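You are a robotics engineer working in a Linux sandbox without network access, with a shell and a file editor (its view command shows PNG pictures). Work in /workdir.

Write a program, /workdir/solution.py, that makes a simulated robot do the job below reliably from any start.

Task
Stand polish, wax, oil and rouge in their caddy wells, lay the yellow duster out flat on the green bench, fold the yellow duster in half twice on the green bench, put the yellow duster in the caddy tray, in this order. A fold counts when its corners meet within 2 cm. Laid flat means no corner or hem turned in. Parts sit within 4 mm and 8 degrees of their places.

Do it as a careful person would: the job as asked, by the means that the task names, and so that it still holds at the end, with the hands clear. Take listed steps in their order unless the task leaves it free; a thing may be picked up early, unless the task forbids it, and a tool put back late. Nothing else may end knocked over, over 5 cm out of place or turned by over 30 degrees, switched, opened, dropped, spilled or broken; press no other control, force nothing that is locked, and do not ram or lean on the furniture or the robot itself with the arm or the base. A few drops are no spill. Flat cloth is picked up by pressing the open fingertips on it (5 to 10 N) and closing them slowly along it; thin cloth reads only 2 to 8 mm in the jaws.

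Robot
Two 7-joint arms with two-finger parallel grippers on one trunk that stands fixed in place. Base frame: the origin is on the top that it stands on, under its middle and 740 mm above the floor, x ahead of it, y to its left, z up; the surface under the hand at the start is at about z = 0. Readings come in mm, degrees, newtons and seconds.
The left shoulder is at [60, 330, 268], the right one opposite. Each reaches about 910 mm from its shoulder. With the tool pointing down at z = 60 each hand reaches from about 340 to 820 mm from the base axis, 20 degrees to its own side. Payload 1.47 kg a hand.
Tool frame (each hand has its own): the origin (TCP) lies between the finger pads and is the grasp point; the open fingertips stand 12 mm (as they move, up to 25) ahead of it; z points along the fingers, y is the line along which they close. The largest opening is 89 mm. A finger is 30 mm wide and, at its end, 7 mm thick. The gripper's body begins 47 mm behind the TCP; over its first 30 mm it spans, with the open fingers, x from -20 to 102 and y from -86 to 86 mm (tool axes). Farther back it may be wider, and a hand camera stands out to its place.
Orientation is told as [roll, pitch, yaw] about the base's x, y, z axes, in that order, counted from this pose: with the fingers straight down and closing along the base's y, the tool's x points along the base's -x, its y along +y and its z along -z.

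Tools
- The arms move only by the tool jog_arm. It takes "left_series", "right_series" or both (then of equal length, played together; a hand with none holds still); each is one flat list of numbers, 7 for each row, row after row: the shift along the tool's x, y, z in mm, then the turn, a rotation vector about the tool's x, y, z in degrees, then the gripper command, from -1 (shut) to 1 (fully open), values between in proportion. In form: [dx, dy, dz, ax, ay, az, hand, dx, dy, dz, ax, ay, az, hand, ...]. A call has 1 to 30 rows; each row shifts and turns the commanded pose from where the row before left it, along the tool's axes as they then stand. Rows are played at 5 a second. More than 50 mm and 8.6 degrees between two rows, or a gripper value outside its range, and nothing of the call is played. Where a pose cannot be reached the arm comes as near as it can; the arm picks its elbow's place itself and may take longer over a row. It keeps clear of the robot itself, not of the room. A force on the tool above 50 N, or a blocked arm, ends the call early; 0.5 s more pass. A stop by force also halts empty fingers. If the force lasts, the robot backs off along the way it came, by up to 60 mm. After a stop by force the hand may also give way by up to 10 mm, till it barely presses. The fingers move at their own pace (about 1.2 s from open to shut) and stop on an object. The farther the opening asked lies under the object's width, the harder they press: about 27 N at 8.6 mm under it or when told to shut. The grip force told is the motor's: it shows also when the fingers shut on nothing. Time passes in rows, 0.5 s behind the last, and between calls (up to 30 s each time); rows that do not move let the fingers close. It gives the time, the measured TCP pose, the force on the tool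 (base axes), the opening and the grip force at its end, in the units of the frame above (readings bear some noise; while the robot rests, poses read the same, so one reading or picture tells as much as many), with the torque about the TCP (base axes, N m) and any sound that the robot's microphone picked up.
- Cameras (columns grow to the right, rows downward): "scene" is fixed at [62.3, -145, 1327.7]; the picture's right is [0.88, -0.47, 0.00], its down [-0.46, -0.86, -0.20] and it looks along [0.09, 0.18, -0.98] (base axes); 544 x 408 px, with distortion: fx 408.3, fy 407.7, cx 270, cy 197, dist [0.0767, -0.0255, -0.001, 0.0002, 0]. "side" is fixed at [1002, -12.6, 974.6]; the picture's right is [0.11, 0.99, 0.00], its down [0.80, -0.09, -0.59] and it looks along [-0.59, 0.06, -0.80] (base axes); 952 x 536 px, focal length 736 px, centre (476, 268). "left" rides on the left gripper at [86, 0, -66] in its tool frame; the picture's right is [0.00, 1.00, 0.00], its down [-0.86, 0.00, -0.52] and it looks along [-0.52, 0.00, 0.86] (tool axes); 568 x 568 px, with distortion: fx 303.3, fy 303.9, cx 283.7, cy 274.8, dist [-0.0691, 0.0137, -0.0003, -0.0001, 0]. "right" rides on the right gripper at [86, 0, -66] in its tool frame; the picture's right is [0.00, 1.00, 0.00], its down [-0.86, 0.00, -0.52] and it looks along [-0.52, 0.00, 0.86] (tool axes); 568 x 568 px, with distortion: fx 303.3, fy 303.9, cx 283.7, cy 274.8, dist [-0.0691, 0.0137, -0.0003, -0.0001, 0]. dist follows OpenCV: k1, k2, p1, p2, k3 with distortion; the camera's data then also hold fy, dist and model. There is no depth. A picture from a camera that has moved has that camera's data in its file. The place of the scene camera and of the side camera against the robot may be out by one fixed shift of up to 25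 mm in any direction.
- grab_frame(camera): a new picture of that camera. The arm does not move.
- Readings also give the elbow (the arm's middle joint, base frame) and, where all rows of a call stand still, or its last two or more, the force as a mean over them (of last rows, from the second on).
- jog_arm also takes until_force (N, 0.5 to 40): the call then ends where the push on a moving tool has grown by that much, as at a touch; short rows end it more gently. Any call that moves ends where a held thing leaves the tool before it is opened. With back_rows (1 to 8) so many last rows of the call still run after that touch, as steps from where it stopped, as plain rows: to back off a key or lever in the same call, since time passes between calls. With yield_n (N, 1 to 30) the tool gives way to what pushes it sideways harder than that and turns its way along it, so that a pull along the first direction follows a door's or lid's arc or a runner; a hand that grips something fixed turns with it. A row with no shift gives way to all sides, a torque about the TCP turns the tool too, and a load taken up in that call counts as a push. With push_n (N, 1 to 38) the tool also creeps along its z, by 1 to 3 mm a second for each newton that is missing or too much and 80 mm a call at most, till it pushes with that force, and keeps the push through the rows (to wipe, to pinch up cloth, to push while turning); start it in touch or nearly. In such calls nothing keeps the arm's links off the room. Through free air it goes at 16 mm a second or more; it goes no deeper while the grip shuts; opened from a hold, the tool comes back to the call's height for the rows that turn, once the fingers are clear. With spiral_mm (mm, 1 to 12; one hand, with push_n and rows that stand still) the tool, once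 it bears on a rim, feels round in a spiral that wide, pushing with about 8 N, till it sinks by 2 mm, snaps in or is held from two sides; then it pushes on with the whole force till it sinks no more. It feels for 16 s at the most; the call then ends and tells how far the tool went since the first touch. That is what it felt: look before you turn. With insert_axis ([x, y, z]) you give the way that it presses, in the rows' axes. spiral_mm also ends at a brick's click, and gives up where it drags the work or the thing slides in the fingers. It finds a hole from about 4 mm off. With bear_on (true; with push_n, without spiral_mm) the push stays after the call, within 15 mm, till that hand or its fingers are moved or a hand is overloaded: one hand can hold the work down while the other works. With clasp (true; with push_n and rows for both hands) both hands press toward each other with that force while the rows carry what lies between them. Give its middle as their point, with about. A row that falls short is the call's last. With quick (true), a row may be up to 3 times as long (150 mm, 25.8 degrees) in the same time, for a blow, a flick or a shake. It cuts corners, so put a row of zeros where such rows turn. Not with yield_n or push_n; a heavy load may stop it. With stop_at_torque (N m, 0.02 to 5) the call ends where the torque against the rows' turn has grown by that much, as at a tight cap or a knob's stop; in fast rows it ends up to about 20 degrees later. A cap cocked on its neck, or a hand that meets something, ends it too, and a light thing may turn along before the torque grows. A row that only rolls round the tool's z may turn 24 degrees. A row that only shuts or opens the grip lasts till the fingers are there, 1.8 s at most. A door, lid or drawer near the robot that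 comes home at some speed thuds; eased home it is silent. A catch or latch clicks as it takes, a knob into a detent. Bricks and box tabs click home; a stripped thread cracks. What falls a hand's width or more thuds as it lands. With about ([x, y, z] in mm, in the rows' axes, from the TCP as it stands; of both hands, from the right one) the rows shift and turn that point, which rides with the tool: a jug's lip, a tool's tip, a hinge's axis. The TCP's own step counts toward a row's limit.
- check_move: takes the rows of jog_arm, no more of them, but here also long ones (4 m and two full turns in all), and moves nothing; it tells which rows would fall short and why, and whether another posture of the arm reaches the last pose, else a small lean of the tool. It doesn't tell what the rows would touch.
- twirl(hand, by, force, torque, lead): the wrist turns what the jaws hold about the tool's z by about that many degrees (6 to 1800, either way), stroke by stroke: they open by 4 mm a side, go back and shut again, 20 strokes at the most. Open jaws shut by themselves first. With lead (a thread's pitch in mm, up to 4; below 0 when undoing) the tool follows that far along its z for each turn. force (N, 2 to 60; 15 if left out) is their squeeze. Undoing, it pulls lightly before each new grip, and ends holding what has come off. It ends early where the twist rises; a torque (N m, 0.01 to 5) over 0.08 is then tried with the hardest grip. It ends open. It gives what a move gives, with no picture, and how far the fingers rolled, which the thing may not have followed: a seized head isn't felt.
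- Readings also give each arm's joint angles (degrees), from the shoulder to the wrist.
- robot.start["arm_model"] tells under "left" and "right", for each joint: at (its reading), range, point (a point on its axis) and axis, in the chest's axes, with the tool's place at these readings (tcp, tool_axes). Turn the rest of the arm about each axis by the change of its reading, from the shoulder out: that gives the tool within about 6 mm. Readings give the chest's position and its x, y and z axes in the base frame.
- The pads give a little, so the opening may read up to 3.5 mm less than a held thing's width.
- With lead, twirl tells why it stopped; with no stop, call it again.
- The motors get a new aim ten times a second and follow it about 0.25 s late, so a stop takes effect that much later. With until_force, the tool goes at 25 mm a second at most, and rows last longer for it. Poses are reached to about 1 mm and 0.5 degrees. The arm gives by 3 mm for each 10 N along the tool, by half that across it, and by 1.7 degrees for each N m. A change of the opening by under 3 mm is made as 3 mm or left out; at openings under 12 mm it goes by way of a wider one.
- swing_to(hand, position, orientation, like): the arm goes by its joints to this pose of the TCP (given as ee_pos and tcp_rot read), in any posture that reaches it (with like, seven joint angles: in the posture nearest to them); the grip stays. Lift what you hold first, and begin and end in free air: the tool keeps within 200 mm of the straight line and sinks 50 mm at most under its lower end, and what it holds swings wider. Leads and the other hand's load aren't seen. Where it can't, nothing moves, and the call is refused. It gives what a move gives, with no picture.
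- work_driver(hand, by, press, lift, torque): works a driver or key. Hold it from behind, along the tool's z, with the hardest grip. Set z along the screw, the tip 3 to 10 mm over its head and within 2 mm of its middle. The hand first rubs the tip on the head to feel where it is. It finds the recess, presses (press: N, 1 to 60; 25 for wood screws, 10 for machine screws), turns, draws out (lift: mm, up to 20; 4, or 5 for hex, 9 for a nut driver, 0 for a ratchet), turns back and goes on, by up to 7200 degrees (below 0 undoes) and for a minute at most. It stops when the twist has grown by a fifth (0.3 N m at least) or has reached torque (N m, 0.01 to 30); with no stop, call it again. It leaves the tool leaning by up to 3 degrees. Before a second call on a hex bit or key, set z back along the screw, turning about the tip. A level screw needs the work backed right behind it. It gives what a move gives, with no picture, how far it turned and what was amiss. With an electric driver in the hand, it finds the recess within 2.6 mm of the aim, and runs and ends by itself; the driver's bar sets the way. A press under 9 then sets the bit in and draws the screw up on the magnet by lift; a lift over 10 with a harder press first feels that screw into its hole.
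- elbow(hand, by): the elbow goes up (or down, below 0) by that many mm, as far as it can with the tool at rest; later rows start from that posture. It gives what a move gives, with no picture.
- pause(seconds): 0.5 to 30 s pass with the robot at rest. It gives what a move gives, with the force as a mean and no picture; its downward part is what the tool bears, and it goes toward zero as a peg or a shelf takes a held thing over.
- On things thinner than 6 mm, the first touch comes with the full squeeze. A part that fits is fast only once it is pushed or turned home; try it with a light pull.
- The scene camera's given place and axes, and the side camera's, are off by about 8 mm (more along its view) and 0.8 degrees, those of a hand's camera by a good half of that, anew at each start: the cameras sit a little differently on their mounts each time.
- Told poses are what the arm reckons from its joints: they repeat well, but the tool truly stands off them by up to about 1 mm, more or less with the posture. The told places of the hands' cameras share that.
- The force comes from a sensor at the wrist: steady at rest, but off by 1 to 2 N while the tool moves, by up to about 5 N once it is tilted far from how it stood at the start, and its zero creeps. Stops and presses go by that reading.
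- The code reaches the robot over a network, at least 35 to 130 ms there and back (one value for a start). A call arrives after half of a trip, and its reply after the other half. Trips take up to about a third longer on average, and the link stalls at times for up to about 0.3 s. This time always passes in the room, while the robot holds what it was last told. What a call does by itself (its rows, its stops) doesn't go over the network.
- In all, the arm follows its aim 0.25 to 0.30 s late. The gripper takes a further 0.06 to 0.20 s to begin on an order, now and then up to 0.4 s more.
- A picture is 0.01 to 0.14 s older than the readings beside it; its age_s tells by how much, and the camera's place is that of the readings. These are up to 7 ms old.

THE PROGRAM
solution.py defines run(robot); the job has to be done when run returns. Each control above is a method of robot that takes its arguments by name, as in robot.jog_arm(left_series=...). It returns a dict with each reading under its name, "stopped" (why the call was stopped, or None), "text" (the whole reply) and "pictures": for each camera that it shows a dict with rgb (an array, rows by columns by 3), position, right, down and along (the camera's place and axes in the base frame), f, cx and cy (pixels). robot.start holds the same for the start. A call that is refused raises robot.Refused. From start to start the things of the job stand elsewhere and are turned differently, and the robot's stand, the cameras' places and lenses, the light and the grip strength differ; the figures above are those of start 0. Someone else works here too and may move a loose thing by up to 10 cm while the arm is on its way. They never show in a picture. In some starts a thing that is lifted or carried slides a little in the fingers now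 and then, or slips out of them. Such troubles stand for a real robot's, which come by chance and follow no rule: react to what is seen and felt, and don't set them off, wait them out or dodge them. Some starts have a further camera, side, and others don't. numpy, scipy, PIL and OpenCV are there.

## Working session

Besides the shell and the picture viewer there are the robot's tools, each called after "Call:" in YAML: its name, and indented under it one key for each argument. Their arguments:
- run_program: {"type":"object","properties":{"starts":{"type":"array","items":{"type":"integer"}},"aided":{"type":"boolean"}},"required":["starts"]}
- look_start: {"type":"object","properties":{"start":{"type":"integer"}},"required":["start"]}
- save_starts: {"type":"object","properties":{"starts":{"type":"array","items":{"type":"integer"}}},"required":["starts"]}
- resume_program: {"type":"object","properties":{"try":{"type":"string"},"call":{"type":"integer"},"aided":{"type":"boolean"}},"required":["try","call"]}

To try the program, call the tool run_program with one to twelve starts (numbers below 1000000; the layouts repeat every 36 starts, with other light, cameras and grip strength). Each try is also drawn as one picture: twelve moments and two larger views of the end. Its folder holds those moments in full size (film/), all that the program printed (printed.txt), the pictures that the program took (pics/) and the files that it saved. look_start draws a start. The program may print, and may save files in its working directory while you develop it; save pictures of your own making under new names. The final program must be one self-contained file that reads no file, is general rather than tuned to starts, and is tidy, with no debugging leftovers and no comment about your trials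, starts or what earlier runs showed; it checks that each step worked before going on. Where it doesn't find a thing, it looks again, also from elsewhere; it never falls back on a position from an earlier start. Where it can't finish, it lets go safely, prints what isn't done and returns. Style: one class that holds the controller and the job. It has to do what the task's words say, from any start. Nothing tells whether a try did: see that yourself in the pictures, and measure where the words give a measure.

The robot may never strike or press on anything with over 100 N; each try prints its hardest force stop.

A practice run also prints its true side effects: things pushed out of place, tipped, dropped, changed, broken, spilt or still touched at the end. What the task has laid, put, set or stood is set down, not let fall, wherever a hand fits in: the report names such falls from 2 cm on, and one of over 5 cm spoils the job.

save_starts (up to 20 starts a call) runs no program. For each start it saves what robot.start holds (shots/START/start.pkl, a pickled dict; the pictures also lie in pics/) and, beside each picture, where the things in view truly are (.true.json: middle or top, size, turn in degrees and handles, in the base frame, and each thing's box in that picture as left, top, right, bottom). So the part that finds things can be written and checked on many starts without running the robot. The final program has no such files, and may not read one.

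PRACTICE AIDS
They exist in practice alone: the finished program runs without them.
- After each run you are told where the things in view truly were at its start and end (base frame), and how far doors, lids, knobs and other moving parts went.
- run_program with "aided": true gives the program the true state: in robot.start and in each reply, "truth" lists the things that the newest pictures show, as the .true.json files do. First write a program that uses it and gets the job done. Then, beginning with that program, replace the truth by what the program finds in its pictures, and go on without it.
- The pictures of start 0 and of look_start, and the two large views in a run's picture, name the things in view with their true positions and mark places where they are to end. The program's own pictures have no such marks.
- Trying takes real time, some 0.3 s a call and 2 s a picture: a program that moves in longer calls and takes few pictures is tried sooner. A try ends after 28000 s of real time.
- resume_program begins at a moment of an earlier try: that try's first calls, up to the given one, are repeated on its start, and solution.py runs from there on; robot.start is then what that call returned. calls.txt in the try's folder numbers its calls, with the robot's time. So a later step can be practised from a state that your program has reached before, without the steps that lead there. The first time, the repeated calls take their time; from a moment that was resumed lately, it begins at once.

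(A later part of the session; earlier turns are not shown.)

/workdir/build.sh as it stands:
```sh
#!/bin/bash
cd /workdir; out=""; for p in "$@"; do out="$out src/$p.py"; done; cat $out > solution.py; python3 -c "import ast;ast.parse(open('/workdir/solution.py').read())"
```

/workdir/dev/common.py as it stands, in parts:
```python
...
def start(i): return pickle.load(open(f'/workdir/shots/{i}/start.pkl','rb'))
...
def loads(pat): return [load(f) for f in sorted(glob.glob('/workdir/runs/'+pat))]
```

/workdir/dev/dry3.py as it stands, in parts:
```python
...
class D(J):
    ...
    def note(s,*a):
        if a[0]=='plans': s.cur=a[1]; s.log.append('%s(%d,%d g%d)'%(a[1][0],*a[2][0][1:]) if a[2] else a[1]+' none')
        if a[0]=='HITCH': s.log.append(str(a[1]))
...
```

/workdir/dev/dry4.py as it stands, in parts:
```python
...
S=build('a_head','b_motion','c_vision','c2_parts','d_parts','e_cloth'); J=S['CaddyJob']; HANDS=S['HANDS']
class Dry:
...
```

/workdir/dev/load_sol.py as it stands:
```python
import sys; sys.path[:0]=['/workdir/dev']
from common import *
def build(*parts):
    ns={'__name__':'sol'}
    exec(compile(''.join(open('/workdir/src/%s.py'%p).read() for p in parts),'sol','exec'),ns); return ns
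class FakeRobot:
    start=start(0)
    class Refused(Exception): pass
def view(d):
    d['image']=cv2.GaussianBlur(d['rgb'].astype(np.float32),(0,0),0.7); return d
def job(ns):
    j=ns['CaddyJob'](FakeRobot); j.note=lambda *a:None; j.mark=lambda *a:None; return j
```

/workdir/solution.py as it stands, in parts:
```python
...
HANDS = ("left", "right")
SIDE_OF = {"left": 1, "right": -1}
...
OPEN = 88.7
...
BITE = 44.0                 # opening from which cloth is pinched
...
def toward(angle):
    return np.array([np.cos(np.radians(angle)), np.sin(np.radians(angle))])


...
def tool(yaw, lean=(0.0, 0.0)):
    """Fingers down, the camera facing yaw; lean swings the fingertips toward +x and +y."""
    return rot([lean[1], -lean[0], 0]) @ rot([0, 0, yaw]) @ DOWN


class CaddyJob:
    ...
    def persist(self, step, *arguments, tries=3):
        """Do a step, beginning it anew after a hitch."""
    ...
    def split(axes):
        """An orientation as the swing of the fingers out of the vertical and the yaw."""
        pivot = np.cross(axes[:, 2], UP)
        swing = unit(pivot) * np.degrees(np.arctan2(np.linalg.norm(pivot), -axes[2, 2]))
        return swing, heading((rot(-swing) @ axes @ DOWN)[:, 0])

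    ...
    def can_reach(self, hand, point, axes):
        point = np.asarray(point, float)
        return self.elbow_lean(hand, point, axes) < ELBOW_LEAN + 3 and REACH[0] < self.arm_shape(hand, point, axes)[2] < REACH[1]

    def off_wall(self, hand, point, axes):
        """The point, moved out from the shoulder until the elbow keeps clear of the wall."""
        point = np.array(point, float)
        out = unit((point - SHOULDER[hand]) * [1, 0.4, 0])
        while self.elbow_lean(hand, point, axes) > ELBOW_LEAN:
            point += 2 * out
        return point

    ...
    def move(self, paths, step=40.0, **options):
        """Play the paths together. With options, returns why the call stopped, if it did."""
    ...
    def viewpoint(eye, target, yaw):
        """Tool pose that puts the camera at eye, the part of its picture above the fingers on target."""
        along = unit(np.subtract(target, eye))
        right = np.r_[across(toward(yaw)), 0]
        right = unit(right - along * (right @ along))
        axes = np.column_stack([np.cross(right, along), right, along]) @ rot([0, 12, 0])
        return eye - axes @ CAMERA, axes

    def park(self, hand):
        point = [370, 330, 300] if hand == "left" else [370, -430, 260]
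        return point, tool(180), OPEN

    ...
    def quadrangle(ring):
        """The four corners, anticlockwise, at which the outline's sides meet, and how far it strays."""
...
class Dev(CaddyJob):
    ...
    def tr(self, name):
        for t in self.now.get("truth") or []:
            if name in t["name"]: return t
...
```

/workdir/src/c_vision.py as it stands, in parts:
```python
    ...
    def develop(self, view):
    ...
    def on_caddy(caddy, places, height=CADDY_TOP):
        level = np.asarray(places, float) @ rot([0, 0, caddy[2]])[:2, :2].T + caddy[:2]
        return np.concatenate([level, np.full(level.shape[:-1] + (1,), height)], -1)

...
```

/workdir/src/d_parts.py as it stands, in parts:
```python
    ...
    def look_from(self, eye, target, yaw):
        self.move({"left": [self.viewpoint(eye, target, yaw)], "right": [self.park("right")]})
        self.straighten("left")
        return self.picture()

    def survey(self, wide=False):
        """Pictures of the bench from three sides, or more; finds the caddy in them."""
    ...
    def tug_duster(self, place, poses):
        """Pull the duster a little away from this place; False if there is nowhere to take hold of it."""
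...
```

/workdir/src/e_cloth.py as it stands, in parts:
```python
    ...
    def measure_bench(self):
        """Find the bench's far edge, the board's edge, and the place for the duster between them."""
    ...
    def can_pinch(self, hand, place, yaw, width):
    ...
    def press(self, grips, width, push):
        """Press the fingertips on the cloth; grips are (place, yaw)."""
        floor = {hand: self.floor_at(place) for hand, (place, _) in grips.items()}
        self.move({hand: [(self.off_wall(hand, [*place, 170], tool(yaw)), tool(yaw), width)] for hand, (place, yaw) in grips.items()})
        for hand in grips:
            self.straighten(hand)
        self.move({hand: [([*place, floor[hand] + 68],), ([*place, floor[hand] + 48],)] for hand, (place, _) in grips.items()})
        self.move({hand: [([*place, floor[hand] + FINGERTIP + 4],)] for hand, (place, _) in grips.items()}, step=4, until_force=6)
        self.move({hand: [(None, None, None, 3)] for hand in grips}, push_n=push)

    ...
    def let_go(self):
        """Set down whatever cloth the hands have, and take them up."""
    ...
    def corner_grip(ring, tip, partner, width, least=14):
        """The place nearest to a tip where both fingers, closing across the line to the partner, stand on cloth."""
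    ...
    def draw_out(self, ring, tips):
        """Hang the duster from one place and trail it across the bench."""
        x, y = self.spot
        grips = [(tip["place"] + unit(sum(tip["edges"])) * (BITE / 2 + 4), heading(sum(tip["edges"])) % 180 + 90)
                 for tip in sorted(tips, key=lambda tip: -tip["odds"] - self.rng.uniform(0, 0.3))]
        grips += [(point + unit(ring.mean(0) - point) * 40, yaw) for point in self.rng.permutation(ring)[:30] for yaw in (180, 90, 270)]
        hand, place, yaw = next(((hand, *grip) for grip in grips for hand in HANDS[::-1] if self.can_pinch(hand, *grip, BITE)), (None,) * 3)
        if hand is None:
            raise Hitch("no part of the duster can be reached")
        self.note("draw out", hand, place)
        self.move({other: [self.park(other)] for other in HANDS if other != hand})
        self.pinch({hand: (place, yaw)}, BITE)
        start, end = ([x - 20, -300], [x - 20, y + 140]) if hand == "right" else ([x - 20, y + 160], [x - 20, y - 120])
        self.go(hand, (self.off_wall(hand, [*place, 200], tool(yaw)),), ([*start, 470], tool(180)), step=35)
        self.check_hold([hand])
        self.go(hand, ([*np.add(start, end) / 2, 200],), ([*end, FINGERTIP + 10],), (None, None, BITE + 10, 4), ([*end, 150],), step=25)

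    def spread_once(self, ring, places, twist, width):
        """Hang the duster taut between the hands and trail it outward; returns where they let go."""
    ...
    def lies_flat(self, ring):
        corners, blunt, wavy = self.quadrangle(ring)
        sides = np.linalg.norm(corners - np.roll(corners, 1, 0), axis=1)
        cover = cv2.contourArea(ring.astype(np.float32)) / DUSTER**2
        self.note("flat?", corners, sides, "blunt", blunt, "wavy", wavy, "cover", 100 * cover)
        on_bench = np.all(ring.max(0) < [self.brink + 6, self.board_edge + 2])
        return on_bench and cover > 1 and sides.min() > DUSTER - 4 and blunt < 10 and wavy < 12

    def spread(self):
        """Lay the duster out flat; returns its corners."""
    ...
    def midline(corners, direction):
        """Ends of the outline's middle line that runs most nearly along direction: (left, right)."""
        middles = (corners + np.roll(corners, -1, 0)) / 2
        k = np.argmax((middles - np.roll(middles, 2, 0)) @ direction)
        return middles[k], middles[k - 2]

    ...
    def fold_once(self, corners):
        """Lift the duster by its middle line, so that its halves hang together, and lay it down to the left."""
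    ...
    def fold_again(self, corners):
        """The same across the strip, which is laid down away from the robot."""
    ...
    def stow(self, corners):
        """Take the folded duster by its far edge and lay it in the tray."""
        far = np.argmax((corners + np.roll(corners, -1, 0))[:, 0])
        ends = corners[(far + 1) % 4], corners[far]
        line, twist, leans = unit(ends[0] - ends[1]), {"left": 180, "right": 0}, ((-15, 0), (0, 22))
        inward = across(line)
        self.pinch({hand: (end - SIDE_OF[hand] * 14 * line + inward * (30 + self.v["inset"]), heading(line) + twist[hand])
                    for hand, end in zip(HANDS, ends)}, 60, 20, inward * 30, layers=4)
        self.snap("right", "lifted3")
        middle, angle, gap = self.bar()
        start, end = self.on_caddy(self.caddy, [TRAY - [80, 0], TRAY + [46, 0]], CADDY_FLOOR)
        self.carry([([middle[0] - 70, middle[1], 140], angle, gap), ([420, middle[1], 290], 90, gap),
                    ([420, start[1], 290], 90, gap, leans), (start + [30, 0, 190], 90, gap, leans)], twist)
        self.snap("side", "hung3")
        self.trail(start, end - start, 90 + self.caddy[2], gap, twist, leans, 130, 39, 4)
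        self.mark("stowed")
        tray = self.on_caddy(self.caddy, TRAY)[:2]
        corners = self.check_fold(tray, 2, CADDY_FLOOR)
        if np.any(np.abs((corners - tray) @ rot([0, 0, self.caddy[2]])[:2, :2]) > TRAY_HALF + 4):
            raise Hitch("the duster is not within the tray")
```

```bash
cd /workdir; python3 - <<'E'
p='/workdir/src/e_cloth.py'; s=open(p).read()
s=s.replace("self.off_wall(hand, [*place, 170], tool(yaw)), tool(yaw), width)] for hand, (place, yaw) in grips.items()})",
"self.off_wall(hand, [*place, 130 + 3 * floor[hand]], tool(yaw)), tool(yaw), width)]\n                   for hand, (place, yaw) in grips.items()})")
s=s.replace("((-15, 0), (0, 22))","((-22, 0), (0, 22))")
s=s.replace('''        hand, place, yaw = next(((hand, *grip) for grip in grips for hand in HANDS[::-1] if self.can_pinch(hand, *grip, BITE)), (None,) * 3)
''','''        hands = HANDS[::-1] if ring[:, 1].mean() < self.board_edge - 50 else HANDS
        hand, place, yaw = next(((hand, *grip) for grip in grips for hand in hands if self.can_pinch(hand, *grip, BITE)), (None,) * 3)
''')
s=s.replace('''        on_bench = np.all(ring.max(0) < [self.brink + 6, self.board_edge + 2])
        return on_bench and''','''        on_bench = np.all(ring.max(0) < [self.brink + 6, self.board_edge + 2])
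        in_reach = all(self.can_reach(hand, [*(end + [-14 * SIDE_OF[hand], 0]), 100], tool(180))
                       for hand, end in zip(HANDS, self.midline(corners, toward(0))))
        return on_bench and in_reach and''')
open(p,'w').write(s)
p='/workdir/src/d_parts.py'; s=open(p).read()
s=s.replace('''        self.move({"left": [self.viewpoint(eye, target, yaw)], "right": [self.park("right")]})
''','''        point, axes = self.viewpoint(eye, target, yaw)
        self.move({"left": [(self.off_wall("left", point, axes), axes, OPEN)], "right": [self.park("right")]})
''')
open(p,'w').write(s)
E
cat > src/x7.py <<'E'
FULL = dict(polish='brass polish bottle', wax='wax tin', oil='small oil bottle', rouge='red rouge bar')
class X(Dev):
    def picture(self):
        v = Dev.picture(self); key = self.tag.split("_")[0]
        if key in FULL:
            t = self.tr(FULL[key])
            if t: self.note("PART", self.tag, t["centre"], t["yaw"], t["tilt"])
        elif key != "survey" and self.tr("duster"):
            t = self.tr("duster"); c = np.array(t["own_corners"])
            self.note("TRUE", self.tag, c.astype(int), t["top_z"], 100 * t["lies_open"], "max", np.linalg.norm(c - c[:, None], axis=2).max())
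        return v
def run(robot):
    j = X(robot); j.rng = rng = np.random.default_rng(int(robot.start["pictures"]["left"]["rgb"].sum()))
    j.v = dict(ahead=14)
    try: j.note("MISSING", j.persist(j.fill_wells))
    except Hitch as e: j.note("FAILED", e)
    j.measure_bench()
    while time.time() - j.t0 < 3400 and j.rounds > 0:
        j.v = dict(ahead=int(rng.choice([14, 30, 46])), w1=int(rng.choice([50, 60])), in2=int(rng.choice([13, 22])), inset=int(rng.choice([4, 10])), finish=int(rng.choice([0, 1])))
        j.note("VARIANT", j.v); j.rounds = 16
        try:
            ring = j.spread()
            if j.v["finish"]:
                c = j.quadrangle(ring)[0]; far = np.argmax((c + np.roll(c, -1, 0))[:, 0]); a, b = c[(far + 1) % 4], c[far]
                j.note("FINISH")
                j.spread_once(ring, {"left": j.corner_grip(ring, a, b, 54, j.v["ahead"]), "right": j.corner_grip(ring, b, a, 54, j.v["ahead"])}, {"left": 180, "right": 0}, 54)
                ring = j.spread()
            j.note("FLAT")
            j.stow(j.fold_again(j.fold_once(j.quadrangle(ring)[0])))
            j.note("STOWED")
        except Hitch as e:
            j.note("CYCLE HITCH", e); j.rounds = 16
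            try: j.persist(j.let_go)
            except Hitch as e: j.note("FAILED", e); break
E
(cd dev; python3 dry4.py | grep "^("; python3 dry3.py 2>&1 | tail -5); ./build.sh a_head b_motion c_vision c2_parts d_parts e_cloth dev x7; python3 -m pyflakes solution.py 2>&1 | head; sed -n 1,60p dev/dry3.py
```

```text
Traceback (most recent call last):
  File "/workdir/dev/dry3.py", line 67, in <module>
    m=j.fill_wells(np.random.default_rng(0))
TypeError: CaddyJob.fill_wells() takes 1 positional argument but 2 were given
python3.13: No module named pyflakes
"""Kinematic world for the parts."""
import sys,os; sys.path[:0]=['/workdir/dev']
from load_sol import *
S=build('a_head','b_motion','c_vision','c2_parts','d_parts'); J=S['CaddyJob']; P=S['PARTS']
FULL=dict(polish='brass polish bottle',wax='wax tin',oil='small oil bottle',rouge='red rouge bar')
def true_pose(n,t):
    L=t['size'][2]; c=np.array(t['centre'])
    if t['tilt']>60:
        A=rot([0,0,t['yaw']-90])@rot([0,90,0])
        if n=='polish' and c[0]<200: A=rot([0,0,180])@rot([0,90,0])
        if n=='rouge':
            A=rot([0,0,t['yaw']+(90 if c[2]<15 else 0)])@rot([0,90,0])@rot([0,0,90 if c[2]<15 else 0])
            if A[:2,2]@(c[:2]-[60,330])<0: A=A@rot([180,0,0])
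    else: A=rot([t['tilt'],0,0])@rot([0,0,t['yaw']])
    return c-A[:,2]*L/2,A
class World:
    class Refused(Exception): pass
    def __init__(s,i):
        s.start=start(i); s.now=dict(s.start); T=truth(i); s.poses={n:true_pose(n,T[f]) for n,f in FULL.items()}; s.held=None; s.warn=set(); s.cad=T['oak polishing caddy']['centre']
    def elbow(s,**k): return dict(s.now)
    def jog_arm(s,until_force=None,**kw):
        stop=None
        for h in S['HANDS']:
            if h+'_series' not in kw: continue
            p=np.array(s.now[h+'_ee_pos']);R=Rotation.from_euler('xyz',s.now[h+'_tcp_rot'],degrees=True).as_matrix()@DOWN
            rows=np.reshape(kw[h+'_series'],(-1,7)); assert len(rows)<=30
            for r in rows:
                assert np.linalg.norm(r[:3])<=50 and np.linalg.norm(r[3:6])<=8.6,r
                p=p+R@r[:3];R=R@rot(r[3:6]); w=(r[6]+1)*44.35
                az,lean,reach=J.arm_shape(h,p,R); lean=J.elbow_lean(J,h,p,R); roll=J.roll_at(J,h,p,R)
                if lean>123.5 or reach>640 or reach<120 or abs(roll)>168: s.warn.add((h,str(p.round(-1)),round(lean),round(reach),round(roll)))
                if h!='left': continue
                if s.held and w>s.held[3]: s.held=None
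                for n,(f,A) in s.poses.items():
                    q=(s.j.surface(n,(f,A))-p)@R; near=(abs(q[:,0])<26)&(abs(q[:,2])<20)
                    if not s.held and near.any() and abs(q[near,1]).max()<26 and w<np.ptp(q[near,1])-3: s.held=(n,(f-p)@R,R.T@A,np.ptp(q[near,1]))
                if s.held:
                    s.poses[s.held[0]]=(p+R@s.held[1],R@s.held[2]); w=s.held[3]
                    pts=s.j.surface(s.held[0],s.poses[s.held[0]])
                    if until_force and pts[:,2].min()<14: stop='touch'; break
                    for n in s.poses:
                        if n!=s.held[0]:
                            d=np.linalg.norm(pts[::5,None]-s.j.surface(n,s.poses[n])[::3],axis=2).min()
                            if d<6: s.warn.add(('near',s.held[0],n))
                for n in s.poses:
                    if not (s.held and s.held[0]==n):
                        c=s.j.clearance(p,R,w,s.j.surface(n,s.poses[n]))
                        if c<-0.5 and (w>60 or n!=s.j.cur): s.warn.add(('hit',s.j.cur,n,str(p.round(-1))))
            s.now[h+'_ee_pos']=p.tolist();s.now[h+'_tcp_rot']=Rotation.from_matrix(R@DOWN).as_euler('xyz',degrees=True).tolist();s.now[h+'_opening']=w
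        s.now['t']+=0.2*len(rows)+.5; s.now['stopped']=stop
        return dict(s.now)
class D(J):
    cur=None
    def mark(s,t): pass
    def note(s,*a):
        if a[0]=='plans': s.cur=a[1]; s.log.append('%s(%d,%d g%d)'%(a[1][0],*a[2][0][1:]) if a[2] else a[1]+' none')
        if a[0]=='HITCH': s.log.append(str(a[1]))
    def picture(s): return None
    def find_caddy(s,v): return np.array([*s.robot.cad[:2],0.])
    def fit_caddy(s,v,c,**k): return c,s.mount,1
```

```bash
cd /workdir/dev; sed -i 's/j.fill_wells(np.random.default_rng(0))/j.fill_wells()/' dry3.py; python3 dry3.py 2>&1 | tail -4 | cut -c1-250; cat > dry5.py <<'E'
from dry4 import *
import time
r=Dry(); j=J(r); j.mark=j.snap=lambda *a:None; j.v=dict(ahead=30,w1=50,in2=13,inset=10)
j.note=lambda *a: print(*[np.round(x,1).tolist() if isinstance(x,np.ndarray) else x for x in a]) if a[0] in('HITCH','folded','draw out','haul') else print(a[0],end=' ')
for s in (18,27,10):
    ds=loads('016_start%d/p*_left_*.pkl'%s); j.balance=None; j.develop(dict(ds[2],opening=88)); q=[d for d in ds if d['tag']!='survey' and d['n']!=69]; j.mount=q[0]['mount']; j.caddy=q[0]['caddy']
    q.insert(0,q[0]); j.picture=lambda: j.develop(dict(q.pop(0),opening=88))
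    j.poses={n:(j.on_caddy(j.caddy,S['WELLS'][n],14),np.eye(3)) for n in S['PARTS']}
    j.measure_bench(); t=time.time()
    try:
        c=j.quadrangle(j.spread())[0]; j.stow(j.fold_again(j.fold_once(c)))
    except (IndexError,S['Hitch']) as e: print('end',e)
    print(time.time()-t); j.let_go()
print(r.warn.keys())
d=loads('018_start19/p*survey.pkl')[0]; q=[d]; j.mount=d['mount']; print(j.tug_duster(np.array([300,60.]),{}))
E
python3 dry5.py
```

```text
    m=j.fill_wells()
  File "sol", line 912, in fill_wells
  File "sol", line 760, in take
TypeError: 'NoneType' object is not subscriptable
bench flat? tips draw out right [295.9, -110.7]
pinched flat? tips pair pinched stretched haul {'left': array([422.15070778,  71.        ]), 'right': array([ 462.90037808, -158.8       ])} [-110.1, -38.1]
haul {'left': array([313.21937515,  71.        ]), 'right': array([ 366.35459595, -167.86089756])} [0.0, -37.1]
flat? tips pair pinched stretched flat? pinched folded [[249.8, -122.6], [585.1, -122.6], [587.2, 43.6], [248.3, 43.1]] excess [0.7, 1.2, 5.3, 8.9] blunt 5.388008920825312 wavy 3.685696907797424
pinched folded [[323.5, -124.9], [492.7, -127.8], [493.0, 41.9], [324.5, 42.6]] excess [2.4, 3.5, 4.2, 4.7] blunt 3.803730389266745 wavy 3.2474026142822114
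pinched folded [[343.9, 269.5], [495.2, 280.6], [494.2, 445.9], [341.8, 442.3]] excess [-13.3, -12.6, 0.2, 7.7] blunt 12.975362035554594 wavy 9.924707967806937
1.5553953647613525
bench flat? tips draw out right [408.2, -104.9]
pinched flat? tips pair pinched stretched haul {'left': array([519.,  21.]), 'right': array([ 434. , -190.6])} [-140.0, 2.8]
flat? tips pair pinched stretched flat? tips pair pinched stretched haul {'left': array([470.49752801,  70.        ]), 'right': array([ 541.19177574, -203.        ])} [-140.0, -32.4]
flat? tips pair pinched stretched haul {'left': array([456.60076363,  37.98486388]), 'right': array([ 455.07115208, -205.        ])} [-101.0, 1.5]
flat? tips pair pinched stretched haul {'left': array([499.18156958,  70.        ]), 'right': array([ 498., -222.])} [-105.0, -7.0]
flat? tips pair pinched stretched end pop from empty list
1.9305458068847656
bench flat? tips pair pinched stretched flat? tips pair pinched stretched flat? tips pair pinched stretched haul {'left': array([374.54530512,  72.        ]), 'right': array([ 327.       , -195.8966948])} [-70.0, -18.6]
haul {'left': array([372.96413802,  72.        ]), 'right': array([ 456.03184887, -217.8       ])} [-46.0, -25.5]
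flat? tips pair pinched stretched haul {'left': array([392.,  29.]), 'right': array([ 401., -218.])} [-117.5, 14.5]
flat? pinched folded [[245.0, -120.4], [583.2, -116.1], [581.3, 47.5], [246.0, 46.1]] excess [-1.3, 1.5, 5.3, 8.3] blunt 4.1077046321183905 wavy 5.310796671132417
pinched folded [[320.8, -118.6], [490.8, -124.8], [494.6, 40.8], [327.5, 55.3]] excess [0.6, 2.7, 5.1, 9.0] blunt 7.689744900531449 wavy 5.762342141522965
pinched folded [[308.2, 287.5], [483.1, 259.7], [510.8, 434.3], [335.9, 462.1]] excess [11.8, 11.8, 12.1, 12.1] blunt inf wavy inf
end the duster's corners do not meet
1.9460387229919434
dict_keys([])
pinched True
```

Call:
run_program:
  starts: [39,55,65,66,70,40,41,50,58,42,44,48]
  aided: true

```text
start 39: the program ran to its end; ended at 2391 s after 1682 calls; force stops 0; side effects: duster on the floor; picture: runs/021_start39/film.png
truly, at the start (base frame, mm): small oil bottle middle [512.0, 170.0, 53.0], turned 90.0 degrees; brass polish bottle middle [352.0, 49.0, 19.0], turned 4.0 degrees; wax tin middle [424.0, 106.0, 31.0], turned 97.0 degrees; red rouge bar middle [411.0, 173.0, 44.0], turned 69.0 degrees; yellow duster middle [410.0, -100.0, 23.0], its own corners [[452.0, -49.0, 1.0], [522.0, -132.0, 1.0], [368.0, -64.0, 40.0], [334.0, 2.0, 9.0]], 21% lying open; green bench top [200.0, 195.0, 0.0], turned -90.0 degrees; caddy tray top [429.0, 351.0, 14.0], turned 90.0 degrees; oak polishing caddy middle [400.0, 351.0, 25.0], turned 90.0 degrees; polishing board middle [400.0, 295.0, 5.0], turned 90.0 degrees
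truly, at the end (base frame, mm): small oil bottle middle [291.0, 381.0, 58.0], turned -163.0 degrees; brass polish bottle middle [291.0, 265.0, 62.0], turned 69.0 degrees; wax tin middle [290.0, 329.0, 39.0], turned -129.0 degrees; red rouge bar middle [291.0, 436.0, 49.0], turned -90.0 degrees; yellow duster middle [616.0, -128.0, -730.0], its own corners [[520.0, -278.0, -739.0], [587.0, -9.0, -723.0], [571.0, 54.0, -739.0], [680.0, -93.0, -734.0]], 32% lying open; green bench top [200.0, 195.0, 0.0], turned -90.0 degrees; caddy tray top [429.0, 351.0, 14.0], turned 90.0 degrees

start 55: the program ran to its end; ended at 1830 s after 807 calls; force stops 0; side effects: none; picture: runs/021_start55/film.png
truly, at the start (base frame, mm): small oil bottle middle [512.0, 170.0, 53.0], turned 90.0 degrees; brass polish bottle middle [336.0, 57.0, 19.0], turned 178.0 degrees; wax tin middle [358.0, 195.0, 34.0], turned -66.0 degrees; red rouge bar middle [518.0, 129.0, 44.0], turned 90.0 degrees; yellow duster middle [366.0, -34.0, 18.0], its own corners [[427.0, 28.0, 1.0], [492.0, -71.0, 4.0], [306.0, 7.0, 36.0], [278.0, 57.0, 1.0]], 22% lying open; green bench top [200.0, 195.0, 0.0], turned -90.0 degrees; caddy tray top [429.0, 351.0, 14.0], turned 90.0 degrees; oak polishing caddy middle [400.0, 351.0, 25.0], turned 90.0 degrees; polishing board middle [400.0, 295.0, 5.0], turned 90.0 degrees
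truly, at the end (base frame, mm): small oil bottle middle [291.0, 381.0, 58.0], turned -105.0 degrees; brass polish bottle middle [292.0, 266.0, 62.0], turned -44.0 degrees; wax tin middle [292.0, 329.0, 39.0], turned 110.0 degrees; red rouge bar middle [292.0, 436.0, 49.0], turned 90.0 degrees; yellow duster middle [503.0, -85.0, -9.0], its own corners [[344.0, -253.0, 1.0], [376.0, 22.0, 1.0], [604.0, 82.0, -73.0], [602.0, -249.0, -75.0]], 79% lying open; green bench top [200.0, 195.0, 0.0], turned -90.0 degrees; caddy tray top [429.0, 351.0, 14.0], turned 90.0 degrees; polishing board middle [400.0, 295.0, 5.0], turned 90.0 degrees; oak polishing caddy middle [400.0, 351.0, 25.0], turned 90.0 degrees

start 65: the program crashed; ended at 1013 s after 452 calls; force stops 0; side effects: none; picture: runs/021_start65/film.png
truly, at the start (base frame, mm): small oil bottle middle [512.0, 170.0, 53.0], turned 90.0 degrees; brass polish bottle middle [303.0, 55.0, 19.0], turned 2.0 degrees; wax tin middle [437.0, 110.0, 32.0], turned -99.0 degrees; red rouge bar middle [467.0, 174.0, 44.0], turned 175.0 degrees; yellow duster middle [355.0, -50.0, 19.0], its own corners [[387.0, 12.0, 1.0], [479.0, -58.0, 1.0], [314.0, -19.0, 44.0], [301.0, 12.0, 1.0]], 23% lying open; green bench top [200.0, 195.0, 0.0], turned -90.0 degrees; caddy tray top [429.0, 351.0, 14.0], turned 90.0 degrees; oak polishing caddy middle [400.0, 351.0, 25.0], turned 90.0 degrees; polishing board middle [400.0, 295.0, 5.0], turned 90.0 degrees
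truly, at the end (base frame, mm): small oil bottle middle [291.0, 378.0, 58.0], turned -169.0 degrees; brass polish bottle middle [291.0, 263.0, 62.0], turned 49.0 degrees; wax tin middle [291.0, 327.0, 39.0], turned 85.0 degrees; red rouge bar middle [291.0, 432.0, 49.0], turned -89.0 degrees; yellow duster middle [439.0, 343.0, 25.0], its own corners [[358.0, 255.0, 15.0], [389.0, 278.0, 16.0], [374.0, 274.0, 15.0], [445.0, 296.0, 15.0]], 24% lying open; green bench top [200.0, 195.0, 0.0], turned -90.0 degrees; caddy tray top [429.0, 349.0, 14.0], turned 90.0 degrees
Traceback (most recent call last):
  File "solution.py", line 1325, in run
    ring = j.spread()
  File "solution.py", line 1165, in spread
    shift = self.haul_in(ring)
  File "solution.py", line 1130, in haul_in
    places = {hand: np.array([ring[np.abs(ring[:, 1] - y) < 15, 0].min() + 25, y])
                              ~~~~~~~~~~~~~~~~~~~~~~~~~~~~~~~~~~~~~~~~^^
ValueError: zero-size array to reduction operation minimum which has no identity

start 66: the program ran to its end; ended at 1386 s after 614 calls; force stops 0; side effects: none; picture: runs/021_start66/film.png
truly, at the start (base frame, mm): small oil bottle middle [512.0, 170.0, 53.0], turned 90.0 degrees; brass polish bottle middle [223.0, 52.0, 19.0], turned 155.0 degrees; wax tin middle [328.0, 144.0, 34.0], turned -65.0 degrees; red rouge bar middle [448.0, 123.0, 44.0], turned 104.0 degrees; yellow duster middle [381.0, -42.0, 22.0], its own corners [[414.0, 3.0, 1.0], [486.0, -91.0, 3.0], [364.0, -13.0, 52.0], [339.0, 39.0, 1.0]], 21% lying open; green bench top [200.0, 195.0, 0.0], turned -90.0 degrees; caddy tray top [429.0, 351.0, 14.0], turned 90.0 degrees; oak polishing caddy middle [400.0, 351.0, 25.0], turned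 90.0 degrees; polishing board middle [400.0, 295.0, 5.0], turned 90.0 degrees
truly, at the end (base frame, mm): small oil bottle middle [292.0, 381.0, 58.0], turned -169.0 degrees; brass polish bottle middle [291.0, 265.0, 62.0], turned -111.0 degrees; wax tin middle [290.0, 329.0, 39.0], turned 119.0 degrees; red rouge bar middle [291.0, 435.0, 49.0], turned -90.0 degrees; yellow duster middle [460.0, -17.0, 8.0], its own corners [[376.0, -70.0, 1.0], [441.0, -93.0, 2.0], [383.0, -118.0, 1.0], [373.0, -72.0, 2.0]], 27% lying open; green bench top [200.0, 195.0, 0.0], turned -90.0 degrees; caddy tray top [429.0, 351.0, 14.0], turned 90.0 degrees; polishing board middle [400.0, 295.0, 5.0], turned 90.0 degrees; oak polishing caddy middle [400.0, 351.0, 25.0], turned 90.0 degrees

start 70: the program crashed; ended at 570 s after 251 calls; force stops 0; side effects: none; picture: runs/021_start70/film.png
truly, at the start (base frame, mm): small oil bottle middle [512.0, 170.0, 53.0], turned 90.0 degrees; brass polish bottle middle [205.0, 54.0, 19.0], turned 176.0 degrees; wax tin middle [370.0, 170.0, 34.0], turned 90.0 degrees; red rouge bar middle [540.0, 60.0, 18.0], turned 179.0 degrees; yellow duster middle [419.0, -53.0, 24.0], its own corners [[452.0, -5.0, 1.0], [530.0, -54.0, 1.0], [404.0, -23.0, 60.0], [366.0, 21.0, 2.0]], 21% lying open; green bench top [200.0, 195.0, 0.0], turned -90.0 degrees; caddy tray top [429.0, 351.0, 14.0], turned 90.0 degrees; oak polishing caddy middle [400.0, 351.0, 25.0], turned 90.0 degrees; polishing board middle [400.0, 295.0, 5.0], turned 90.0 degrees
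truly, at the end (base frame, mm): small oil bottle middle [282.0, 380.0, 58.0], turned -164.0 degrees; brass polish bottle middle [283.0, 265.0, 62.0], turned 17.0 degrees; wax tin middle [281.0, 329.0, 39.0], turned -172.0 degrees; red rouge bar middle [283.0, 435.0, 49.0], turned -90.0 degrees; yellow duster middle [437.0, 353.0, 30.0], its own corners [[363.0, 279.0, 16.0], [479.0, 282.0, 15.0], [376.0, 286.0, 25.0], [370.0, 290.0, 16.0]], 19% lying open; green bench top [200.0, 195.0, 0.0], turned -90.0 degrees; caddy tray top [420.0, 351.0, 14.0], turned 90.0 degrees
Traceback (most recent call last):
  File "solution.py", line 1325, in run
    ring = j.spread()
  File "solution.py", line 1165, in spread
    shift = self.haul_in(ring)
  File "solution.py", line 1130, in haul_in
    places = {hand: np.array([ring[np.abs(ring[:, 1] - y) < 15, 0].min() + 25, y])
                              ~~~~~~~~~~~~~~~~~~~~~~~~~~~~~~~~~~~~~~~~^^
ValueError: zero-size array to reduction operation minimum which has no identity

start 40: the program ran to its end; ended at 1362 s after 625 calls; force stops 0; side effects: none; picture: runs/021_start40/film.png
truly, at the start (base frame, mm): small oil bottle middle [512.0, 120.0, 53.0], turned 90.0 degrees; brass polish bottle middle [266.0, 94.0, 57.0], turned 83.0 degrees; wax tin middle [366.0, 134.0, 34.0], turned -148.0 degrees; red rouge bar middle [479.0, 12.0, 18.0], turned -76.0 degrees; yellow duster middle [411.0, -175.0, 19.0], its own corners [[450.0, -113.0, 1.0], [518.0, -209.0, 3.0], [378.0, -132.0, 42.0], [318.0, -91.0, 1.0]], 22% lying open; green bench top [200.0, 145.0, 0.0], turned -90.0 degrees; caddy tray top [429.0, 301.0, 14.0], turned 90.0 degrees; oak polishing caddy middle [400.0, 301.0, 25.0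], turned 90.0 degrees; polishing board middle [400.0, 245.0, 5.0], turned 90.0 degrees
truly, at the end (base frame, mm): small oil bottle middle [290.0, 330.0, 58.0], turned -169.0 degrees; brass polish bottle middle [291.0, 216.0, 62.0], turned -124.0 degrees; wax tin middle [291.0, 278.0, 39.0], turned 15.0 degrees; red rouge bar middle [290.0, 384.0, 49.0], turned 90.0 degrees; yellow duster middle [441.0, -130.0, 3.0], its own corners [[280.0, -303.0, 1.0], [281.0, 29.0, 1.0], [551.0, 37.0, 2.0], [612.0, -284.0, 8.0]], 92% lying open; green bench top [200.0, 145.0, 0.0], turned -90.0 degrees; caddy tray top [429.0, 301.0, 14.0], turned 90.0 degrees; polishing board middle [400.0, 245.0, 5.0], turned 90.0 degrees; oak polishing caddy middle [400.0, 301.0, 25.0], turned 90.0 degrees

start 41: the program crashed; ended at 745 s after 316 calls; force stops 0; side effects: none; picture: runs/021_start41/film.png
truly, at the start (base frame, mm): small oil bottle middle [512.0, 120.0, 53.0], turned 90.0 degrees; brass polish bottle middle [262.0, 148.0, 57.0], turned -36.0 degrees; wax tin middle [363.0, 139.0, 34.0], turned -15.0 degrees; red rouge bar middle [456.0, 94.0, 44.0], turned -45.0 degrees; yellow duster middle [333.0, -62.0, 22.0], its own corners [[355.0, -3.0, 1.0], [451.0, -48.0, 1.0], [312.0, -40.0, 55.0], [294.0, -10.0, 5.0]], 21% lying open; green bench top [200.0, 145.0, 0.0], turned -90.0 degrees; caddy tray top [429.0, 301.0, 14.0], turned 90.0 degrees; oak polishing caddy middle [400.0, 301.0, 25.0], turned 90.0 degrees; polishing board middle [400.0, 245.0, 5.0], turned 90.0 degrees
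truly, at the end (base frame, mm): small oil bottle middle [291.0, 334.0, 58.0], turned 167.0 degrees; brass polish bottle middle [290.0, 219.0, 62.0], turned 149.0 degrees; wax tin middle [291.0, 283.0, 39.0], turned 172.0 degrees; red rouge bar middle [291.0, 390.0, 49.0], turned 89.0 degrees; yellow duster middle [430.0, 305.0, 26.0], its own corners [[392.0, 237.0, 15.0], [363.0, 228.0, 15.0], [356.0, 237.0, 16.0], [369.0, 230.0, 28.0]], 22% lying open; green bench top [200.0, 145.0, 0.0], turned -90.0 degrees; caddy tray top [429.0, 303.0, 14.0], turned 89.0 degrees
Traceback (most recent call last):
  File "solution.py", line 1325, in run
    ring = j.spread()
  File "solution.py", line 1165, in spread
    shift = self.haul_in(ring)
  File "solution.py", line 1130, in haul_in
    places = {hand: np.array([ring[np.abs(ring[:, 1] - y) < 15, 0].min() + 25, y])
                              ~~~~~~~~~~~~~~~~~~~~~~~~~~~~~~~~~~~~~~~~^^
ValueError: zero-size array to reduction operation minimum which has no identity

start 50: the program ran to its end; ended at 1809 s after 759 calls; force stops 0; side effects: none; picture: runs/021_start50/film.png
truly, at the start (base frame, mm): small oil bottle middle [512.0, 120.0, 53.0], turned 90.0 degrees; brass polish bottle middle [358.0, 101.0, 57.0], turned -39.0 degrees; wax tin middle [450.0, 146.0, 34.0], turned -169.0 degrees; red rouge bar middle [497.0, 13.0, 12.0], turned 159.0 degrees; yellow duster middle [313.0, -73.0, 21.0], its own corners [[345.0, -22.0, 1.0], [430.0, -95.0, 1.0], [306.0, -44.0, 44.0], [211.0, 33.0, 6.0]], 23% lying open; green bench top [200.0, 145.0, 0.0], turned -90.0 degrees; caddy tray top [429.0, 301.0, 14.0], turned 90.0 degrees; polishing board middle [400.0, 245.0, 5.0], turned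 90.0 degrees; oak polishing caddy middle [400.0, 301.0, 25.0], turned 90.0 degrees
truly, at the end (base frame, mm): small oil bottle middle [292.0, 331.0, 58.0], turned -153.0 degrees; brass polish bottle middle [291.0, 215.0, 62.0], turned 89.0 degrees; wax tin middle [292.0, 279.0, 39.0], turned 1.0 degrees; red rouge bar middle [291.0, 384.0, 49.0], turned -90.0 degrees; yellow duster middle [448.0, -127.0, 3.0], its own corners [[282.0, 37.0, 1.0], [310.0, -280.0, 1.0], [564.0, -295.0, 7.0], [616.0, 32.0, -4.0]], 92% lying open; green bench top [200.0, 145.0, 0.0], turned -90.0 degrees; caddy tray top [429.0, 301.0, 14.0], turned 90.0 degrees; polishing board middle [400.0, 245.0, 5.0], turned 90.0 degrees; oak polishing caddy middle [400.0, 301.0, 25.0], turned 90.0 degrees

start 58: the program ran to its end; ended at 1339 s after 602 calls; force stops 0; side effects: none; picture: runs/021_start58/film.png
truly, at the start (base frame, mm): small oil bottle middle [512.0, 120.0, 53.0], turned 90.0 degrees; brass polish bottle middle [269.0, 93.0, 57.0], turned -72.0 degrees; wax tin middle [341.0, 138.0, 34.0], turned -32.0 degrees; red rouge bar middle [413.0, 143.0, 44.0], turned -114.0 degrees; yellow duster middle [302.0, -84.0, 17.0], its own corners [[338.0, -30.0, 1.0], [414.0, -111.0, 10.0], [273.0, -46.0, 33.0], [214.0, 10.0, 1.0]], 22% lying open; green bench top [200.0, 145.0, 0.0], turned -90.0 degrees; caddy tray top [429.0, 301.0, 14.0], turned 90.0 degrees; oak polishing caddy middle [400.0, 301.0, 25.0], turned 90.0 degrees; polishing board middle [400.0, 245.0, 5.0], turned 90.0 degrees
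truly, at the end (base frame, mm): small oil bottle middle [291.0, 332.0, 58.0], turned -148.0 degrees; brass polish bottle middle [290.0, 217.0, 62.0], turned 55.0 degrees; wax tin middle [291.0, 279.0, 39.0], turned 106.0 degrees; red rouge bar middle [291.0, 386.0, 49.0], turned 90.0 degrees; yellow duster middle [455.0, -70.0, 9.0], its own corners [[381.0, -154.0, 4.0], [433.0, -131.0, 1.0], [382.0, -135.0, 1.0], [382.0, -153.0, 1.0]], 23% lying open; green bench top [200.0, 145.0, 0.0], turned -90.0 degrees; caddy tray top [429.0, 302.0, 14.0], turned 90.0 degrees; polishing board middle [400.0, 245.0, 5.0], turned 90.0 degrees; oak polishing caddy middle [400.0, 302.0, 25.0], turned 90.0 degrees

start 42: the program ran to its end; ended at 1405 s after 626 calls; force stops 0; side effects: none; picture: runs/021_start42/film.png
truly, at the start (base frame, mm): small oil bottle middle [512.0, 170.0, 53.0], turned 90.0 degrees; brass polish bottle middle [381.0, 195.0, 57.0], turned -48.0 degrees; wax tin middle [366.0, 106.0, 31.0], turned -33.0 degrees; red rouge bar middle [472.0, 208.0, 44.0], turned 90.0 degrees; yellow duster middle [413.0, -51.0, 23.0], its own corners [[448.0, -5.0, 1.0], [516.0, -85.0, 2.0], [371.0, -19.0, 51.0], [370.0, 32.0, 1.0]], 20% lying open; green bench top [200.0, 195.0, 0.0], turned -90.0 degrees; caddy tray top [429.0, 351.0, 14.0], turned 90.0 degrees; oak polishing caddy middle [400.0, 351.0, 25.0], turned 90.0 degrees; polishing board middle [400.0, 295.0, 5.0], turned 90.0 degrees
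truly, at the end (base frame, mm): small oil bottle middle [292.0, 381.0, 58.0], turned -148.0 degrees; brass polish bottle middle [292.0, 266.0, 62.0], turned 116.0 degrees; wax tin middle [291.0, 327.0, 39.0], turned 57.0 degrees; red rouge bar middle [292.0, 436.0, 49.0], turned -90.0 degrees; yellow duster middle [436.0, 360.0, 24.0], its own corners [[409.0, 254.0, 16.0], [367.0, 290.0, 21.0], [357.0, 293.0, 22.0], [356.0, 291.0, 24.0]], 24% lying open; green bench top [200.0, 195.0, 0.0], turned -90.0 degrees; caddy tray top [429.0, 351.0, 14.0], turned 90.0 degrees; oak polishing caddy middle [400.0, 351.0, 25.0], turned 90.0 degrees; polishing board middle [400.0, 295.0, 5.0], turned 90.0 degrees

start 44: the program crashed; ended at 667 s after 300 calls; force stops 0; side effects: none; picture: runs/021_start44/film.png
truly, at the start (base frame, mm): small oil bottle middle [512.0, 170.0, 53.0], turned 90.0 degrees; brass polish bottle middle [288.0, 170.0, 57.0], turned 90.0 degrees; wax tin middle [409.0, 178.0, 34.0], turned 162.0 degrees; red rouge bar middle [294.0, 67.0, 12.0], turned -16.0 degrees; yellow duster middle [372.0, -47.0, 23.0], its own corners [[414.0, 4.0, 1.0], [486.0, -80.0, 7.0], [365.0, -21.0, 62.0], [275.0, 13.0, 4.0]], 23% lying open; green bench top [200.0, 195.0, 0.0], turned -90.0 degrees; caddy tray top [429.0, 351.0, 14.0], turned 90.0 degrees; oak polishing caddy middle [400.0, 351.0, 25.0], turned 90.0 degrees; polishing board middle [400.0, 295.0, 5.0], turned 90.0 degrees
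truly, at the end (base frame, mm): small oil bottle middle [287.0, 376.0, 58.0], turned 165.0 degrees; brass polish bottle middle [289.0, 262.0, 62.0], turned -148.0 degrees; wax tin middle [287.0, 322.0, 39.0], turned 15.0 degrees; red rouge bar middle [287.0, 430.0, 49.0], turned 90.0 degrees; yellow duster middle [435.0, 347.0, 24.0], its own corners [[360.0, 273.0, 15.0], [385.0, 265.0, 18.0], [422.0, 271.0, 15.0], [380.0, 263.0, 18.0]], 24% lying open; green bench top [200.0, 195.0, 0.0], turned -90.0 degrees; caddy tray top [426.0, 347.0, 14.0], turned 90.0 degrees
Traceback (most recent call last):
  File "solution.py", line 1325, in run
    ring = j.spread()
  File "solution.py", line 1165, in spread
    shift = self.haul_in(ring)
  File "solution.py", line 1130, in haul_in
    places = {hand: np.array([ring[np.abs(ring[:, 1] - y) < 15, 0].min() + 25, y])
                              ~~~~~~~~~~~~~~~~~~~~~~~~~~~~~~~~~~~~~~~~^^
ValueError: zero-size array to reduction operation minimum which has no identity

start 48: the program ran to its end; ended at 1742 s after 774 calls; force stops 0; side effects: none; picture: runs/021_start48/film.png
truly, at the start (base frame, mm): small oil bottle middle [512.0, 170.0, 53.0], turned 90.0 degrees; brass polish bottle middle [299.0, 186.0, 57.0], turned -139.0 degrees; wax tin middle [377.0, 106.0, 31.0], turned -169.0 degrees; red rouge bar middle [483.0, 124.0, 44.0], turned -130.0 degrees; yellow duster middle [376.0, -21.0, 23.0], its own corners [[385.0, 35.0, 1.0], [482.0, 7.0, 1.0], [331.0, -12.0, 53.0], [269.0, 8.0, 1.0]], 21% lying open; green bench top [200.0, 195.0, 0.0], turned -90.0 degrees; caddy tray top [429.0, 351.0, 14.0], turned 90.0 degrees; oak polishing caddy middle [400.0, 351.0, 25.0], turned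 90.0 degrees; polishing board middle [400.0, 295.0, 5.0], turned 90.0 degrees
truly, at the end (base frame, mm): small oil bottle middle [292.0, 379.0, 58.0], turned 114.0 degrees; brass polish bottle middle [292.0, 265.0, 62.0], turned -47.0 degrees; wax tin middle [293.0, 325.0, 39.0], turned -11.0 degrees; red rouge bar middle [293.0, 433.0, 49.0], turned -90.0 degrees; yellow duster middle [505.0, -84.0, -11.0], its own corners [[348.0, -254.0, 6.0], [364.0, 65.0, 1.0], [607.0, 85.0, -81.0], [605.0, -248.0, -83.0]], 77% lying open; green bench top [200.0, 195.0, 0.0], turned -90.0 degrees; caddy tray top [430.0, 350.0, 14.0], turned 90.0 degrees; polishing board middle [400.0, 295.0, 5.0], turned 90.0 degrees; oak polishing caddy middle [401.0, 350.0, 25.0], turned 90.0 degrees
```

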